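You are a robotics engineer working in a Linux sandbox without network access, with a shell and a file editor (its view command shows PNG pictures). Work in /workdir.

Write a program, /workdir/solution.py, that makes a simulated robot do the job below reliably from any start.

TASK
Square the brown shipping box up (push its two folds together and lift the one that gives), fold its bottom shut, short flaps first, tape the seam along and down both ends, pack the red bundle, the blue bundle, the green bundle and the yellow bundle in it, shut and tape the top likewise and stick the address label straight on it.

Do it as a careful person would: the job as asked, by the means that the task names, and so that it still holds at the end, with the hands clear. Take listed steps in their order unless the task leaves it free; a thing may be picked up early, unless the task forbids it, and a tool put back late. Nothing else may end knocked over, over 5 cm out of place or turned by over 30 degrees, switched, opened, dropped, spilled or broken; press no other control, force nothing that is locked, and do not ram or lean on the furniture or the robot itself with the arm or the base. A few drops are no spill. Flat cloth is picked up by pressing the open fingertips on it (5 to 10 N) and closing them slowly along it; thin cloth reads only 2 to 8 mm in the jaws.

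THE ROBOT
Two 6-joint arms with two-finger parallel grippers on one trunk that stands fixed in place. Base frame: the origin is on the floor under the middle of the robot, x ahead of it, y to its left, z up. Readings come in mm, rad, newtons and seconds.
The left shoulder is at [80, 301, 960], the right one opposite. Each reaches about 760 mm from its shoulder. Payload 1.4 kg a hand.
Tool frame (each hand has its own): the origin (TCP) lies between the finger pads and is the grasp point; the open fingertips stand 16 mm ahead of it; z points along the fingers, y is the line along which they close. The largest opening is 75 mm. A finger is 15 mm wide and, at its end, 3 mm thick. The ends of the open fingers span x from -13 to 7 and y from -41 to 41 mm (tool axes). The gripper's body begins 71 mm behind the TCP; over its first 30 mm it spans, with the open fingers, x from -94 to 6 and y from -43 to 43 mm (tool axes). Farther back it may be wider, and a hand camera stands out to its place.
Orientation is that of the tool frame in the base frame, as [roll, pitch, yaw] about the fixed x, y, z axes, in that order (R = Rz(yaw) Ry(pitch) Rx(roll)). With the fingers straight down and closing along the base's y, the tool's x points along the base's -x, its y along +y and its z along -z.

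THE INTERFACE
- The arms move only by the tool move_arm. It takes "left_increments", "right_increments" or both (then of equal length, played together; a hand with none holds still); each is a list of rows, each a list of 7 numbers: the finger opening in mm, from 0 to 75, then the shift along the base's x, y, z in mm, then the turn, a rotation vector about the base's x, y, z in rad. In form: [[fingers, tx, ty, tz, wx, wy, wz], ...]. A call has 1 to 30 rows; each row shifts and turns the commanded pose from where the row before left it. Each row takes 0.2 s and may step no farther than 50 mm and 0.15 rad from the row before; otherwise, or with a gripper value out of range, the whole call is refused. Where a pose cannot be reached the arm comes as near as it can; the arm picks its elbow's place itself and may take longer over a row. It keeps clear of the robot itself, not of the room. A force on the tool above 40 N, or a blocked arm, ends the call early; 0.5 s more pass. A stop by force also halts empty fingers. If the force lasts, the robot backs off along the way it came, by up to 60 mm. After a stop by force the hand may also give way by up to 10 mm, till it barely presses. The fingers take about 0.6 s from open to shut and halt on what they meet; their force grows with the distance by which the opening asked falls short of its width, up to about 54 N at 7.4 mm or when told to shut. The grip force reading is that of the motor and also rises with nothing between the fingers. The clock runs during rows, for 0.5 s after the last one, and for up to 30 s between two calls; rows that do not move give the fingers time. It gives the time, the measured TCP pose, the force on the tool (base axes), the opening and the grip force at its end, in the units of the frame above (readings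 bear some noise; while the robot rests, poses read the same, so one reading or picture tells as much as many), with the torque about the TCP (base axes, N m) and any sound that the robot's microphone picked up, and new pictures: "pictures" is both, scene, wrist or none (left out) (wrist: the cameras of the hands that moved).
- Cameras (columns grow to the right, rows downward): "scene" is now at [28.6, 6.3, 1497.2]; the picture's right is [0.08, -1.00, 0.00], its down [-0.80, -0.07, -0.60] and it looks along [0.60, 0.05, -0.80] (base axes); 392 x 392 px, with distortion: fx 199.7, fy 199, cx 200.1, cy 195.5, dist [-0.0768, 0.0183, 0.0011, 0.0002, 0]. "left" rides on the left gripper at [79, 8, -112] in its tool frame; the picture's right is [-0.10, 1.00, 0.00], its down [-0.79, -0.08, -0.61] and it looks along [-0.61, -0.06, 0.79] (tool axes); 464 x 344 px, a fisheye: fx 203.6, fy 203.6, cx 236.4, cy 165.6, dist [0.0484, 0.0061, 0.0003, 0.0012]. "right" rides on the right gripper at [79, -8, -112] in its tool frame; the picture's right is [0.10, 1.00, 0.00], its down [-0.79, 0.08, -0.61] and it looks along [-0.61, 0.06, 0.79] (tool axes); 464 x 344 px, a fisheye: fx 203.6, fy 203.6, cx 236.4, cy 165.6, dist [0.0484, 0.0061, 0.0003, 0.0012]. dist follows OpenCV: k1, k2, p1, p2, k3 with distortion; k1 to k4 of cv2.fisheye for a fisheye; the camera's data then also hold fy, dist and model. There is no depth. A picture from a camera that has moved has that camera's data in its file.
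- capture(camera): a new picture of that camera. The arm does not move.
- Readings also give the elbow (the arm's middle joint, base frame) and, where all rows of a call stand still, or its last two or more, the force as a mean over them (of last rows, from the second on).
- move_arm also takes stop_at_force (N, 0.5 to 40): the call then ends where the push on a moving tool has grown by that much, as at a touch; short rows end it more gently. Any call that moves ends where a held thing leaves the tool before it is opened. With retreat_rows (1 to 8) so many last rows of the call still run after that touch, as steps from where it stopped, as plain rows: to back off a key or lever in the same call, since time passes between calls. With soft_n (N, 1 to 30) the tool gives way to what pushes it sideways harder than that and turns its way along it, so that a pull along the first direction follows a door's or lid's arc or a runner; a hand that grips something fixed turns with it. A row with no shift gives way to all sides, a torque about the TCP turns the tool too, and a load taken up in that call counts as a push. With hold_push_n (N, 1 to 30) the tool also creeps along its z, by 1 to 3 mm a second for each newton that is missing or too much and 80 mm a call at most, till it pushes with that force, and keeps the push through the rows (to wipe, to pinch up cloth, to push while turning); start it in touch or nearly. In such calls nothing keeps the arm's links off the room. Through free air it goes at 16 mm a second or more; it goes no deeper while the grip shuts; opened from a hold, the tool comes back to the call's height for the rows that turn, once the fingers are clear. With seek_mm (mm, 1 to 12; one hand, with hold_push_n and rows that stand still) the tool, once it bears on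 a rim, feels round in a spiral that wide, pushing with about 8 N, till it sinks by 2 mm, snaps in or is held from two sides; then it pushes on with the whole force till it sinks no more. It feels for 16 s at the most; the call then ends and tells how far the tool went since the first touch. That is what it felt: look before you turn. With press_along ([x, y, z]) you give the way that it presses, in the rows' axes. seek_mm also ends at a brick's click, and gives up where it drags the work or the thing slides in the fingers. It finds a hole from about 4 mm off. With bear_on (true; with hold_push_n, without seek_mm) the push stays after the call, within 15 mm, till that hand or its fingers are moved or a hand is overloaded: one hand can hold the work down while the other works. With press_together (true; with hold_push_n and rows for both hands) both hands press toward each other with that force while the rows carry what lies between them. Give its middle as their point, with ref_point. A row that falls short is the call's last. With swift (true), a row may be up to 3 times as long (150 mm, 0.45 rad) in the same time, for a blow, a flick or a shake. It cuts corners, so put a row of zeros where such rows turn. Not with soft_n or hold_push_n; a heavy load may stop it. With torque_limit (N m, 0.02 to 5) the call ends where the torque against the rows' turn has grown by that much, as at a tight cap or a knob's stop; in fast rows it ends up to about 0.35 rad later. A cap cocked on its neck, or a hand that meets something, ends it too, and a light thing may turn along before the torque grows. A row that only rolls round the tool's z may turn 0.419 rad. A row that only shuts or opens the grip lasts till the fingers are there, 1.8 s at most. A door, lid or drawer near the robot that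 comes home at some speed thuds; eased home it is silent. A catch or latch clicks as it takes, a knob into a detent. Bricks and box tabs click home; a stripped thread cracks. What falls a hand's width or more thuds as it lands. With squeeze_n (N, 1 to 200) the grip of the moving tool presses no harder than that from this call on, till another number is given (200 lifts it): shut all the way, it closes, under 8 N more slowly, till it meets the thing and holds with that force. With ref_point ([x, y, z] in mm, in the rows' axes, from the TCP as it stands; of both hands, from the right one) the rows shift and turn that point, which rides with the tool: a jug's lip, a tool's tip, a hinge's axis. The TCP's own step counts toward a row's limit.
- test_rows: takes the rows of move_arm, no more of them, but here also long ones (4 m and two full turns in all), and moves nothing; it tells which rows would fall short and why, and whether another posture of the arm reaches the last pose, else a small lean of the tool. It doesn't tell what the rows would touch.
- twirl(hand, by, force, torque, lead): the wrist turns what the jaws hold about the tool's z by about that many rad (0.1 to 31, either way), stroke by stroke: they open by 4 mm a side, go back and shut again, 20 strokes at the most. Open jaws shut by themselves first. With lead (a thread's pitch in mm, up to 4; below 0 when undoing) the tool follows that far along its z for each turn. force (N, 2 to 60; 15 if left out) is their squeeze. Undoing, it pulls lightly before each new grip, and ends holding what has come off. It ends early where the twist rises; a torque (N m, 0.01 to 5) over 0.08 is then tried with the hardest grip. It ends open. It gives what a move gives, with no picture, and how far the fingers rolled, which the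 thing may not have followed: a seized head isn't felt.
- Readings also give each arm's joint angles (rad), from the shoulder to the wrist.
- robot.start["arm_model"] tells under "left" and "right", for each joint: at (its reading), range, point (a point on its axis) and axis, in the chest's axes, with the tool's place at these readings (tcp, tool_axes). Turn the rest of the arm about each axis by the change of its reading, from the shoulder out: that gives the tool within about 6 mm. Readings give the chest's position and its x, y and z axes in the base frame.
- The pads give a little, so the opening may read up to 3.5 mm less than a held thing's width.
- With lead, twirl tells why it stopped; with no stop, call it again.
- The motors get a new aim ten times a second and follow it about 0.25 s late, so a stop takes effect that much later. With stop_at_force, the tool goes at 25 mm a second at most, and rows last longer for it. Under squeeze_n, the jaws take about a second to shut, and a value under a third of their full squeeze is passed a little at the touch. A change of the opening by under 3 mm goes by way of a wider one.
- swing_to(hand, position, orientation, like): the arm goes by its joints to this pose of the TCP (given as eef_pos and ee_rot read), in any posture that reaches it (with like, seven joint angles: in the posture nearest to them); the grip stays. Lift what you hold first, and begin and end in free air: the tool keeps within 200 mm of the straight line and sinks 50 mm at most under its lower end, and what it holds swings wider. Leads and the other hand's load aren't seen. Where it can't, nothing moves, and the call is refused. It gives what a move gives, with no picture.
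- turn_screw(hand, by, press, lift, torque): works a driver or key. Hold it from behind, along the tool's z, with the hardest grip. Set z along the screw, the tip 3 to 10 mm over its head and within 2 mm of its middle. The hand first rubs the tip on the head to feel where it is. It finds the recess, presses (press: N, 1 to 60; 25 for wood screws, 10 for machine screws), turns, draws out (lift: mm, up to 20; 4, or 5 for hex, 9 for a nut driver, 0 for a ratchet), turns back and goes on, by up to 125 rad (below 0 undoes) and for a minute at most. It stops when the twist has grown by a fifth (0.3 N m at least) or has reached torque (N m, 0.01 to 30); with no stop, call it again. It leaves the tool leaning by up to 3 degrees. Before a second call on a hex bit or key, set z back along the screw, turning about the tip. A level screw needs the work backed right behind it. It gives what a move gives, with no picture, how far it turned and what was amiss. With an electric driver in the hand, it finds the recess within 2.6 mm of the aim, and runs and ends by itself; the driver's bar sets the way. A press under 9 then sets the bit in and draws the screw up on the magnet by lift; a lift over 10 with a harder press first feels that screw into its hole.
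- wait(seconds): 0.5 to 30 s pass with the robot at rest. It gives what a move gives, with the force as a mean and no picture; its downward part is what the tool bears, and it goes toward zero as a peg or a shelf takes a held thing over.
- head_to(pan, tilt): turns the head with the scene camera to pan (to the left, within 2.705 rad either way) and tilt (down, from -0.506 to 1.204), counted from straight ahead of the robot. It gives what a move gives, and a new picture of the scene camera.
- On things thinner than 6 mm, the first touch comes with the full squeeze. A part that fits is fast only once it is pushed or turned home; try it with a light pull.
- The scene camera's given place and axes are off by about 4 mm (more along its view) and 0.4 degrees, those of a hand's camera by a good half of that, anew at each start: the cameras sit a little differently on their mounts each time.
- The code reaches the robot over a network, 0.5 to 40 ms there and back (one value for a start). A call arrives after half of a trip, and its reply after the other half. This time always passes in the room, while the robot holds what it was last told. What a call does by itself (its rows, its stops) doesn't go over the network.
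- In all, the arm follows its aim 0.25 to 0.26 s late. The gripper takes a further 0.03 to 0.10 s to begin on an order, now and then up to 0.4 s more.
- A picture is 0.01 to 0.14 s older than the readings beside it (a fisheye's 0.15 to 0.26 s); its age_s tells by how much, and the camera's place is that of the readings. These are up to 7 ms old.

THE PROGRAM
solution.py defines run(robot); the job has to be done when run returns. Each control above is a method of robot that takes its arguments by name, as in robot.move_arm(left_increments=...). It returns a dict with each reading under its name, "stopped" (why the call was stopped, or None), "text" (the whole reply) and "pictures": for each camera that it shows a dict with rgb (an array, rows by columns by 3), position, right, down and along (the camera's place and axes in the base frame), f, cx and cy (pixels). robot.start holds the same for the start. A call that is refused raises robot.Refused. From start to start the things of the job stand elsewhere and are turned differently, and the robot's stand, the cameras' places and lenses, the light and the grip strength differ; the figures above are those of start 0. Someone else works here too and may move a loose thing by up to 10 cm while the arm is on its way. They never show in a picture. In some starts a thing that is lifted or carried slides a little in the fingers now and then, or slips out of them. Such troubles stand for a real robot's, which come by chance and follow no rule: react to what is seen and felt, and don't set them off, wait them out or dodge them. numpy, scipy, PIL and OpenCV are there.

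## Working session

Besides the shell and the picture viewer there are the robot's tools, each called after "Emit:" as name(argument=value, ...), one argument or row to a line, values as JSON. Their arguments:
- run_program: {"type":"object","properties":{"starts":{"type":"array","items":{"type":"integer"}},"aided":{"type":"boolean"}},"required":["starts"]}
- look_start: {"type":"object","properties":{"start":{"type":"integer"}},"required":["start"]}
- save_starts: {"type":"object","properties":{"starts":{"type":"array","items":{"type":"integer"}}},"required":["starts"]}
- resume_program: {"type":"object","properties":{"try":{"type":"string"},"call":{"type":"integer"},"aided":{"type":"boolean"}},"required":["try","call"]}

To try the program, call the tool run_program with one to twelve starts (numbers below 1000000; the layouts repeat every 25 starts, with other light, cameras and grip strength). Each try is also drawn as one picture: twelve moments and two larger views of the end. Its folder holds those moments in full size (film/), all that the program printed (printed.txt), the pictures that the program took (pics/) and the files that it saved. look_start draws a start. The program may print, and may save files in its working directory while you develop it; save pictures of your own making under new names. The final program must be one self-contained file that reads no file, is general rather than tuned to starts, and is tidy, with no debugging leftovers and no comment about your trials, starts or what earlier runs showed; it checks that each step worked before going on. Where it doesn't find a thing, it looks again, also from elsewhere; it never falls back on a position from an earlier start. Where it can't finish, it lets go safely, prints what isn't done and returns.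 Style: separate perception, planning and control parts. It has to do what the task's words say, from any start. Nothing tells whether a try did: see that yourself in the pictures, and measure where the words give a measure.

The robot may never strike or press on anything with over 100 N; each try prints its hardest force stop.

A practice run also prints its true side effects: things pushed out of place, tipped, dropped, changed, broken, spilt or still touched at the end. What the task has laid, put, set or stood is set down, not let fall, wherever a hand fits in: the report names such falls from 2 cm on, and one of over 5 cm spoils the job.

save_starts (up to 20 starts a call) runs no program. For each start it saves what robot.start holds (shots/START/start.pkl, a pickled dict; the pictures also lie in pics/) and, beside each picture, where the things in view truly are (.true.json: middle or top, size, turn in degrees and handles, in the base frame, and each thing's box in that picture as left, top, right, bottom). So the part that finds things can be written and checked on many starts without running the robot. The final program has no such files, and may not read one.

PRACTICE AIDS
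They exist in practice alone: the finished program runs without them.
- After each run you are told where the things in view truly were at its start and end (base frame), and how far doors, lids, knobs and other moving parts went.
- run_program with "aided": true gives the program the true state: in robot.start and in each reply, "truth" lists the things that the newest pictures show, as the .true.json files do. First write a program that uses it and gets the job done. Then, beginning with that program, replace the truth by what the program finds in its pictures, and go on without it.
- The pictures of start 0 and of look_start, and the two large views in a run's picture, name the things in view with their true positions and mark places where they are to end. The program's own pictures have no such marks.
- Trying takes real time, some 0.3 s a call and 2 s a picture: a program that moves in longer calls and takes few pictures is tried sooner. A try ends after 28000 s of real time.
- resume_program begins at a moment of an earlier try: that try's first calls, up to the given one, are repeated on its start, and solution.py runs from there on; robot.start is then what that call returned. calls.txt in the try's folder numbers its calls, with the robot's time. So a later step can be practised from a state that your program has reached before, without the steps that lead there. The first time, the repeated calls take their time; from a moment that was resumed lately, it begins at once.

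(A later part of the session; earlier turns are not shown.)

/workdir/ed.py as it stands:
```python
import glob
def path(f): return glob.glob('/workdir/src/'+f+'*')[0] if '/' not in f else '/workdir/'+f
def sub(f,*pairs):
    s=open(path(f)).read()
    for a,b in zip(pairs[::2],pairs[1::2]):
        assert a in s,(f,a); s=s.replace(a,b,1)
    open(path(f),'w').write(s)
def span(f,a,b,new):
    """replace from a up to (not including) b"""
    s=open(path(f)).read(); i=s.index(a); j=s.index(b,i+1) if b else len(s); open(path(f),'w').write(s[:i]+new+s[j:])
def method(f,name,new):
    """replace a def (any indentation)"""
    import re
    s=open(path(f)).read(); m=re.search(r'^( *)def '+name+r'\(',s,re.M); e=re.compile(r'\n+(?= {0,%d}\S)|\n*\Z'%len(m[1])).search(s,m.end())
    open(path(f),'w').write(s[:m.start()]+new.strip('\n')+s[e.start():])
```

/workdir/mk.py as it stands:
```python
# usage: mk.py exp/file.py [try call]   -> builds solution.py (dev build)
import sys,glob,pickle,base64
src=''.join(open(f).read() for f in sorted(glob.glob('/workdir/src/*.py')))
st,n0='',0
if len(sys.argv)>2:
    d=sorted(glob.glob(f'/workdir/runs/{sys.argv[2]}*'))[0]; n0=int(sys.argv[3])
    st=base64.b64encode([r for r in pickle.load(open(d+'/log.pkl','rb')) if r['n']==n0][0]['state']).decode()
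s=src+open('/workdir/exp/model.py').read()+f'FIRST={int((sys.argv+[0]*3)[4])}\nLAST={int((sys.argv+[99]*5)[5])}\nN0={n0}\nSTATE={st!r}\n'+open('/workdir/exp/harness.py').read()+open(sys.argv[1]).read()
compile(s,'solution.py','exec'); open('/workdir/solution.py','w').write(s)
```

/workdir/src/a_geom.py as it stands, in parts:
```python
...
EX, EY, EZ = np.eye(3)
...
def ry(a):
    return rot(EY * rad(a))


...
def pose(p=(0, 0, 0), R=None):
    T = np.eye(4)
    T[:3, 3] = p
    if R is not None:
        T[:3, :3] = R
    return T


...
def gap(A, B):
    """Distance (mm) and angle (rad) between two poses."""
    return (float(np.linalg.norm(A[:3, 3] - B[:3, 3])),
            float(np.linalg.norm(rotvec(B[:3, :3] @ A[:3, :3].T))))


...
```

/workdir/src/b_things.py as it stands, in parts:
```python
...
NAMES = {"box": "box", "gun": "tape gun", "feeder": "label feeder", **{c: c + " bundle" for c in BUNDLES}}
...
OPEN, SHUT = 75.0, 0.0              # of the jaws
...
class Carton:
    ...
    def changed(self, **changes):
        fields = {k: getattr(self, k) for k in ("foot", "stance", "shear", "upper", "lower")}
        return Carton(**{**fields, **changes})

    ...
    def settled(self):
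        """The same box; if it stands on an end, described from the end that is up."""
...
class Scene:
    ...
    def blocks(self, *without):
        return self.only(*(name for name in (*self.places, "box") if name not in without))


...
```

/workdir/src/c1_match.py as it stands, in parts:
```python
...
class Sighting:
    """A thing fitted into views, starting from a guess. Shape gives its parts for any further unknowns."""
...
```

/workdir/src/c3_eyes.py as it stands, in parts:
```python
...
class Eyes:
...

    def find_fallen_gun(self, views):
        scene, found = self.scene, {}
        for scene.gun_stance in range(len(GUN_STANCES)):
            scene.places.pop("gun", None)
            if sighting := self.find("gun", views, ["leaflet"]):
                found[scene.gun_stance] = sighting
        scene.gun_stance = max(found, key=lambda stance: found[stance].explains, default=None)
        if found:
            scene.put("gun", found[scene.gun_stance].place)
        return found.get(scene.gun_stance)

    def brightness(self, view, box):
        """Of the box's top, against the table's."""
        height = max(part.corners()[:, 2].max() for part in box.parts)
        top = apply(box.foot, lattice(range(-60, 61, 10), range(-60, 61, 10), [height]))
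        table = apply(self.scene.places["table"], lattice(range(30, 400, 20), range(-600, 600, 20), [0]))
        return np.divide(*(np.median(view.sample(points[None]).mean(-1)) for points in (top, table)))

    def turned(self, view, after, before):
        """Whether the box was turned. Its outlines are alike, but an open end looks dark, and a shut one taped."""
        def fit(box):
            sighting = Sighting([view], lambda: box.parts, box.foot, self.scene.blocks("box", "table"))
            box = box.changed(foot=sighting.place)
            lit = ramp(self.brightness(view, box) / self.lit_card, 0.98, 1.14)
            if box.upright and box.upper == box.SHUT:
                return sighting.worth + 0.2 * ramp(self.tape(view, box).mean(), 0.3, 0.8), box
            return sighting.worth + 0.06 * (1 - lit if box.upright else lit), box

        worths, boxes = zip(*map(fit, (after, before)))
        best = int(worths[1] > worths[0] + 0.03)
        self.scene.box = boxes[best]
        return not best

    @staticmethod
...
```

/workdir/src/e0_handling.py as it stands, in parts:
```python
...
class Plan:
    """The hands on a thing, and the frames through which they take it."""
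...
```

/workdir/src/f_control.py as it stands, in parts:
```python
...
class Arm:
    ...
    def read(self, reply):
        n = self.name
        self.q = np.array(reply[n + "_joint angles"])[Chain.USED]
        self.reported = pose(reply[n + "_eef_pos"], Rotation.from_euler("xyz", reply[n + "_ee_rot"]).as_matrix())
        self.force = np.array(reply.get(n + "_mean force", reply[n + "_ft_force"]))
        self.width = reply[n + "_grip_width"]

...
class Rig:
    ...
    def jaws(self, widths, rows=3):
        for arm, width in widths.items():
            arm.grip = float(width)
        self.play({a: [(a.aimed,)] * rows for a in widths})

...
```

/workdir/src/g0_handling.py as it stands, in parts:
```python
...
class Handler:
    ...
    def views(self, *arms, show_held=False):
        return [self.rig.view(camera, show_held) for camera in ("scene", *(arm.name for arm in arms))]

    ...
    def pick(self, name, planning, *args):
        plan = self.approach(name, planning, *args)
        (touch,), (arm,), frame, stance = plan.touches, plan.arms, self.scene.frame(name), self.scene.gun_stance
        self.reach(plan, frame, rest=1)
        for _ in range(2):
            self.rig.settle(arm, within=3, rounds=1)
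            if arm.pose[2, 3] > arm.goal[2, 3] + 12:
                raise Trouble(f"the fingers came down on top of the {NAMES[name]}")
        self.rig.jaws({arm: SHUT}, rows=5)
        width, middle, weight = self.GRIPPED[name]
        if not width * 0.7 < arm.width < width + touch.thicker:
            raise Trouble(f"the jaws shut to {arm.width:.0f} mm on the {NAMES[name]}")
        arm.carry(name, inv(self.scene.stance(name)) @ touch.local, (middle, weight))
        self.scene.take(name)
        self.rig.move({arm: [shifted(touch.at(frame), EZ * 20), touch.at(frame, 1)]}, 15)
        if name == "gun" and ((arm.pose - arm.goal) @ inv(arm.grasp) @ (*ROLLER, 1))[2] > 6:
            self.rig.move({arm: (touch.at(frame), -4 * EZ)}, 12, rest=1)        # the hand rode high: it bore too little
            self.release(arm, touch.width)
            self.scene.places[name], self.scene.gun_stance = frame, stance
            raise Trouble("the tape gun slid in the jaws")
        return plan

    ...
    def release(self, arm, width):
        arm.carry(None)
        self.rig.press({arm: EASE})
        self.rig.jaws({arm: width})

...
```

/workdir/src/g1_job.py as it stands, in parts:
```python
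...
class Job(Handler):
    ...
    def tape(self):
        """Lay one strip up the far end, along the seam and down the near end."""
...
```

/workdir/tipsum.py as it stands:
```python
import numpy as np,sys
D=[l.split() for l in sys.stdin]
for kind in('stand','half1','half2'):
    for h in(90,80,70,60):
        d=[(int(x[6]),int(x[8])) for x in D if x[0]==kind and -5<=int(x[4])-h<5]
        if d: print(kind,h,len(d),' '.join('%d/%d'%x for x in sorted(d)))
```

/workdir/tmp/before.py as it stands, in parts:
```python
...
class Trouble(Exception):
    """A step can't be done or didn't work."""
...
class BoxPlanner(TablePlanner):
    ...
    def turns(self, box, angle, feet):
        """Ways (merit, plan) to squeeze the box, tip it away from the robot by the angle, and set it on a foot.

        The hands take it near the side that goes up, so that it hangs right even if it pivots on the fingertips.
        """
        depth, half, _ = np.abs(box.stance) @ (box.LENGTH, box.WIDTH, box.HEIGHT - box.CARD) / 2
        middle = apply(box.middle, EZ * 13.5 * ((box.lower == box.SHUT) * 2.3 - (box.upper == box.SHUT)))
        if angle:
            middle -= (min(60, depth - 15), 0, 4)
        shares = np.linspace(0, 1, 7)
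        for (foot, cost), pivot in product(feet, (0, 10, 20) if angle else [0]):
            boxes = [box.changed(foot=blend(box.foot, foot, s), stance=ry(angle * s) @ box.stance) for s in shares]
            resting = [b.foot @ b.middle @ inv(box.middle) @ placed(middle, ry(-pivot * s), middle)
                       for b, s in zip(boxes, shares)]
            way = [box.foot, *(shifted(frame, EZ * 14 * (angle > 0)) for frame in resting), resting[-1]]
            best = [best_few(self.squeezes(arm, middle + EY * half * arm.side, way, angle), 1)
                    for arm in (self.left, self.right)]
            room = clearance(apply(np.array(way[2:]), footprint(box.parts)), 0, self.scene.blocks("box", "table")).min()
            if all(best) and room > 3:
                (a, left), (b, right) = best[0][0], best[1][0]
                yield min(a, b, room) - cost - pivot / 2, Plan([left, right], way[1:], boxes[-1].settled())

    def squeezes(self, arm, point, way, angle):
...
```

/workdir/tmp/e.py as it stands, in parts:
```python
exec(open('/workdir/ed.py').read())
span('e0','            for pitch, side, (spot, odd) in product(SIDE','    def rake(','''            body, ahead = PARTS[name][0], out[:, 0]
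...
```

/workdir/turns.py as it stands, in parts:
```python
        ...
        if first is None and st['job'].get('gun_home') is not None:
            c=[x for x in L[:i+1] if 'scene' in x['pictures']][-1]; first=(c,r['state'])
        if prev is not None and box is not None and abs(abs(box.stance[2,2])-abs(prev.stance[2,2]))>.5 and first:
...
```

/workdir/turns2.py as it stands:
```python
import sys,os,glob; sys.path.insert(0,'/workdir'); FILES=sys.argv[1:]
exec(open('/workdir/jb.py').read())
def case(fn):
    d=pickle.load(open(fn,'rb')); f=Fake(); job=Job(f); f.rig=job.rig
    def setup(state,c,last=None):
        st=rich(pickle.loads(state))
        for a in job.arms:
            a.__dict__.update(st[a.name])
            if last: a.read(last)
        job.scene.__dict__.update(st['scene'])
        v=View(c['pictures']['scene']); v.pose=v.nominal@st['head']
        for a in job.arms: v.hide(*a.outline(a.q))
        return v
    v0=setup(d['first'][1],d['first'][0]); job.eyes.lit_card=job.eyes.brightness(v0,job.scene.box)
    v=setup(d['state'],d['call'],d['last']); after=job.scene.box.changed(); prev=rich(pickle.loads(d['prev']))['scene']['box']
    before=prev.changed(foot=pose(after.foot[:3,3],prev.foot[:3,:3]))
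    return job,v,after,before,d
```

```bash
cd /workdir && cp -r src bak/src_078 && python3 - <<'EOF'
exec(open('/workdir/ed.py').read())
sub('e1',"            middle -= (min(60, depth - 15), 0, 4)\n","            middle -= (min(60, depth - 15), 0, -8 if box.upright else 4)\n")
sub('e1',"""                yield min(a, b, room) - cost - pivot / 2, Plan([left, right], way[1:], boxes[-1].settled())
""","""                yield (min(a, b, room) - cost - abs(pivot - 10 * box.upright) / 2,
                       Plan([left, right], way[1:], boxes[-1].settled()))
""")
sub('c3',"""        worths, boxes = zip(*map(fit, (after, before)))
        best = int(worths[1] > worths[0] + 0.03)
        self.scene.box = boxes[best]
        return not best
""","""        guesses = [after, before]
        if not after.upright:       # on its narrow wall, it may topple on
            guesses.append(after.changed(foot=after.foot @ pose(EX * 100), stance=ry(90) @ after.stance).settled())
        worths, boxes = zip(*map(fit, guesses))
        best = np.argmax([worths[0] + 0.03, *worths[1:]])
        self.scene.box = boxes[best]
        return guesses[best] is not before
""")
EOF
sed -i "s/            c=\[x for x in L\[:i+1\] if 'scene' in x\['pictures'\]\]\[-1\]; first=(c,r\['state'\])/            c=[x for x in L[:i+1] if 'scene' in x['pictures']]\n            if not c: break\n            first=(c[-1],r['state'])/" turns.py
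R=$(ls runs/0{6?,7?}_*/log.pkl 2>/dev/null | cut -d/ -f2); echo $R | xargs -n 60 -P2 python3 turns.py; ls tmp/turns | wc -l
cat > t3.py <<'EOF'
exec(open('/workdir/turns2.py').read())
for fn in FILES:
    job,v,after,before,d=case(fn); E=job.eyes; out=[]
    kind='stand' if after.upright and after.lower!=after.SHUT else 'half1' if not after.upright else 'half2'
    G=[after,before]+([after.changed(foot=after.foot @ pose(EX * 100), stance=ry(90) @ after.stance).settled()] if kind=='half1' else [])
    for box in G:
        s=Sighting([v],lambda:box.parts,box.foot,job.scene.blocks('box','table')); b=box.changed(foot=s.place)
        out.append('%.3f %3.0f %.2f %.2f'%(s.worth,gap(s.place,box.foot)[0],E.brightness(v,b)/E.lit_card,E.tape(v,b).mean()))
    print(os.path.basename(fn)[:-4].ljust(18),kind,' | '.join(out),flush=True)
EOF
time (ls tmp/turns/*.pkl | xargs -n 70 -P2 python3 t3.py > tmp/t3.txt)
python3 - <<'EOF'
import numpy as np
ramp=lambda v,a,b:np.clip((v-a)/(b-a),0,1)
R={}
for l in open('/workdir/tmp/t3.txt'):
    n,k,*r=l.replace('|','').split(); v=np.array(r,float).reshape(-1,4); lit=ramp(v[:,2],.98,1.14)
    types={'stand':'OL','half1':'LTO','half2':'OL'}[k]
    s=[w+(0.2*ramp(tp,.3,.8) if t=='T' else .06*(1-li if t=='O' else li)) for (w,_,_,tp),li,t in zip(v,lit,types)]
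    R.setdefault(k,[]).append((s[0]+.03-max(s[1:]),l.strip()))
for k in R:
    print(k,len(R[k]),np.percentile([m for m,_ in R[k]],[0,5,25,50]).round(3))
    for m,l in sorted(R[k])[:9 if k=='half1' else 4]: print('  %.3f'%m,l)
EOF
```

```text
219
half2 65 [-0.035  0.125  0.136  0.141]
  -0.035 078_start71_338    half2 0.954  46 1.36 0.62 | 0.959  57 1.35 0.21
  -0.034 078_start71_355    half2 0.954  43 1.36 0.62 | 0.958  57 1.35 0.17
  0.124 060_start34_263    half2 0.941   6 0.82 0.00 | 0.907  18 0.89 0.00
  0.125 064_start84_292    half2 0.945   5 0.79 0.00 | 0.910  21 0.84 0.04
stand 88 [0.084 0.104 0.125 0.135]
  0.084 057_start2_166     stand 0.930  41 0.78 0.04 | 0.936  88 0.77 0.00
  0.098 078_start48_127    stand 0.947   6 1.04 0.00 | 0.898  54 1.03 0.00
  0.099 064_start77_179    stand 0.940  14 0.84 0.00 | 0.931  62 0.80 0.00
  0.102 078_start46_124    stand 0.962   6 1.03 0.00 | 0.924  54 1.00 0.00
half1 66 [-0.089 -0.025  0.092  0.105]
  -0.089 078_start71_308    half1 0.878   5 0.87 0.00 | 0.930  15 0.79 0.00 | 0.937 116 0.79 0.00
  -0.054 078_start71_279    half1 0.793 112 1.12 0.00 | 0.911 182 1.15 0.00 | 0.930 282 1.15 0.00
  -0.033 060_start27_303    half1 0.939  12 0.54 0.00 | 0.932   0 0.71 0.00 | 0.942 101 0.70 0.00
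  -0.027 064_start79_329    half1 0.811  88 1.14 0.17 | 0.764  92 1.16 0.08 | 0.928 244 1.17 0.00
  -0.019 061_start38_240    half1 0.952  13 0.46 0.00 | 0.939   9 0.65 0.00 | 0.941 105 0.66 0.00
  -0.013 063_start61_339    half1 0.886   6 1.22 0.08 | 0.873  28 0.44 0.00 | 0.929 117 0.43 0.00
  0.016 060_start28_256    half1 0.850  86 1.12 0.21 | 0.786  91 1.14 0.08 | 0.917 231 1.15 0.00
  0.028 060_start32_257    half1 0.974  12 0.95 0.33 | 0.932  21 1.04 0.29 | 0.939 124 1.04 0.00
  0.046 061_start58_331    half1 0.897  25 1.26 0.17 | 0.867  60 0.66 0.00 | 0.922 140 1.09 0.00
real	0m33.481s
user	0m52.086s
sys	0m0.507s
```

```bash
cd /workdir && python3 - <<'EOF'
exec(open('/workdir/ed.py').read())
sub('c3',"guesses.append(after.changed(foot=after.foot @ pose(EX * 100), stance=ry(90) @ after.stance).settled())","guesses.append(after.changed(stance=ry(90) @ after.stance).settled())")
sub('c3',"""    def find_fallen_gun(self, views):""","""    def stays(self, name, views):
        \"\"\"Whether a thing still lies where it did, as far as that shows.\"\"\"
        return True

    def find_fallen_gun(self, views):""")
sub('g0',"""        self.rig.jaws({arm: SHUT}, rows=5)
        width, middle""","""        if not self.eyes.stays(name, self.views(arm)):
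            raise Trouble(f"the {NAMES[name]} no longer lies between the jaws")
        self.rig.jaws({arm: SHUT}, rows=5)
        width, middle""")
EOF
cat fake_eyes.py; cat fk.sh; echo "job.eyes.stays=lambda *a:True" >> fake_eyes.py
time (sh fk.sh 0 1 2 3 4 5 6 7 8 9 10 11 12 > tmp/f1.txt & sh fk.sh 13 14 15 16 17 18 19 20 21 22 23 24 > tmp/f2.txt; wait); cat tmp/f1.txt tmp/f2.txt | cut -c1-200
```

```text
job.eyes.turned=lambda *a:True; job.eyes.grasp=lambda a,v:a.grasp
f.dropped={}
def _pk(n,v,p=None,sc=sc,f=f):
    if p is None:
        p=f.dropped.get(n)
        if p is None or (np.abs((inv(sc.box.foot)@p)[:2,3])>(100,70)).any(): return False
        y,_,l=Planner.SLOTS[len(sc.packed)]; p=sc.box.foot@pose((34,y,25+34*l))
    sc.packed[n]=inv(sc.box.foot)@p; return True
job.eyes.packed=_pk
job.views=lambda *a,**k:[None]
job.eyes.tape=lambda v,job=job:np.full(26,bool(job.right.thing))
job.strips=[0]
def _fs(_f=job.finish_strip,job=job): _f(); job.strips[0]=1
job.finish_strip=_fs
def _tp(v,b,job=job): r=np.full(26,bool(job.strips[0])); job.strips[0]=0; return r
job.eyes.tape=_tp
job.eyes.find=lambda n,v,sc=sc,f=f:(n in f.dropped and sc.put(n,f.dropped.pop(n))) or sc.knows(n) and type('S',(),dict(shown=1.,worth=1.))

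job.eyes.label=lambda v,g:g; job.eyes.label_taken=lambda v:True
def _tip(a,f,_f=job.tip,log=log,sc=sc):
    try: _f(a,f)
    except NoRoom as e: log.append('NOTRUE') if not a and sc.box.upright and sc.box.lower==sc.box.upper==Carton.OPEN else 0; raise
job.tip=_tip
def _rel(arm,w,_f=job.release,f=f):
    n=arm.thing; T=arm.goal@inv(arm.grasp); f.dropped[n]=pose((*T[:2,3],TABLE+(29 if n=='gun' else 17)),rz(bearing(T[:3,0]))); _f(arm,w); sys._getframe(1).f_code.co_name=="lower_bundle" or f.dropped.pop(n)
job.release=_rel
def _wait(s,_f=job.rig.wait,f=f):
    f.shear=90 if s==4 else f.shear; _f(s)
job.rig.wait=_wait
def _land(T):
    up=T[2,:3]; lean=deg(math.acos(np.clip(up[2],-1,1))); to=bearing(-up)
    k=0 if lean<66 else 1 if lean>114 else 2+int(np.argmin([abs(wrap(to-e,360)) for e in GUN_EDGES]))
    P=T@inv(propped(lean,to) if k==0 else GUN_STANCES[k]); return k,pose((*P[:2,3],TABLE+29),rz(bearing(P[:3,0])))
f.stance=0
def _rel2(arm,w,_f=job.release,f=f,log=log,_land=_land):
    T=arm.goal@inv(arm.grasp); n=arm.thing; _f(arm,w)
    if n=='gun' and T[2,2]<.98: f.stance,f.dropped[n]=_land(T); log.append('lean%.0f>%d'%(deg(math.acos(np.clip(T[2,2],-1,1))),f.stance))
job.release=_rel2
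def _ff(v,sc=sc,f=f):
    if 'gun' in f.dropped: sc.put('gun',f.dropped.pop('gun'))
    sc.gun_stance=f.stance
job.eyes.find_fallen_gun=_ff
# compact fake: only failures and unusual warnings
cd /workdir; python3 fake.py "$@" 2>&1 | sed "s/ [pd]:[a-z]*//g; s/'fold[0-9]*.fold:apart': -[1-4],\? \?//; s/'smooth[0-9]*.smooth:apart': -[1-5],\? \?//; s/'[a-z_0-9.]*:.slack': -1,\? \?//g" | grep -v "ok \({}\)\? t=" | tail -${T:-30}
Still running in the background as job /tmp/bash_jobs.1000/6d81d343c003 (pid 21700).
```

```bash
cd /workdir && python3 mk.py exp/j.py && cat exp/j.py
```

```text
_sh=Eyes.shear
def _s(e,*a):
    r=_sh(e,*a); print(f'[{PROXY.n}] shear {r:.0f}',angles()); return r
Eyes.shear=_s
def main(P):
    jobrun(P,FIRST,LAST,after=lambda job,k:k>1 and snap(str(k)))
_tp=Eyes.tape
def _t(e,*a):
    r=_tp(*a); print(f'[{PROXY.n}] tape',''.join('.#'[int(x)] for x in r)); return r
Eyes.tape=_t
def inspect(job):
    box=job.scene.box
    for x,z,t in ((-190,100,-15),(-185,110,-10),(-180,120,-5),(-200,100,-25),(-175,125,0)):
        T=box.foot@pose((x,0,z),ry(t)@DOWN)
        with suppress(NoRoom):
            job.rig.travel({job.left:T}); job.rig.view('left'); PROXY.log[-1]['tag']='wall'; job.park(job.left); return print('inspected',x,z,t)
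def main(P):
    job=jobrun(P,FIRST,LAST,after=lambda job,k:k>1 and snap(str(k)))
    if 0: inspect(job)
TRIES=4
_ff=Eyes.find_fallen_gun
def _ff2(e,v):
    r=_ff(e,v); T=PROXY.truth.get('blue tape gun',{})
    print(f'[{PROXY.n}] stance',e.scene.gun_stance,r and round(r.worth,2),r and (r.place@e.scene.stance('gun'))[:3,3].round(),'true',T.get('handles'),T.get('tilt')); return r
Eyes.find_fallen_gun=_ff2
```

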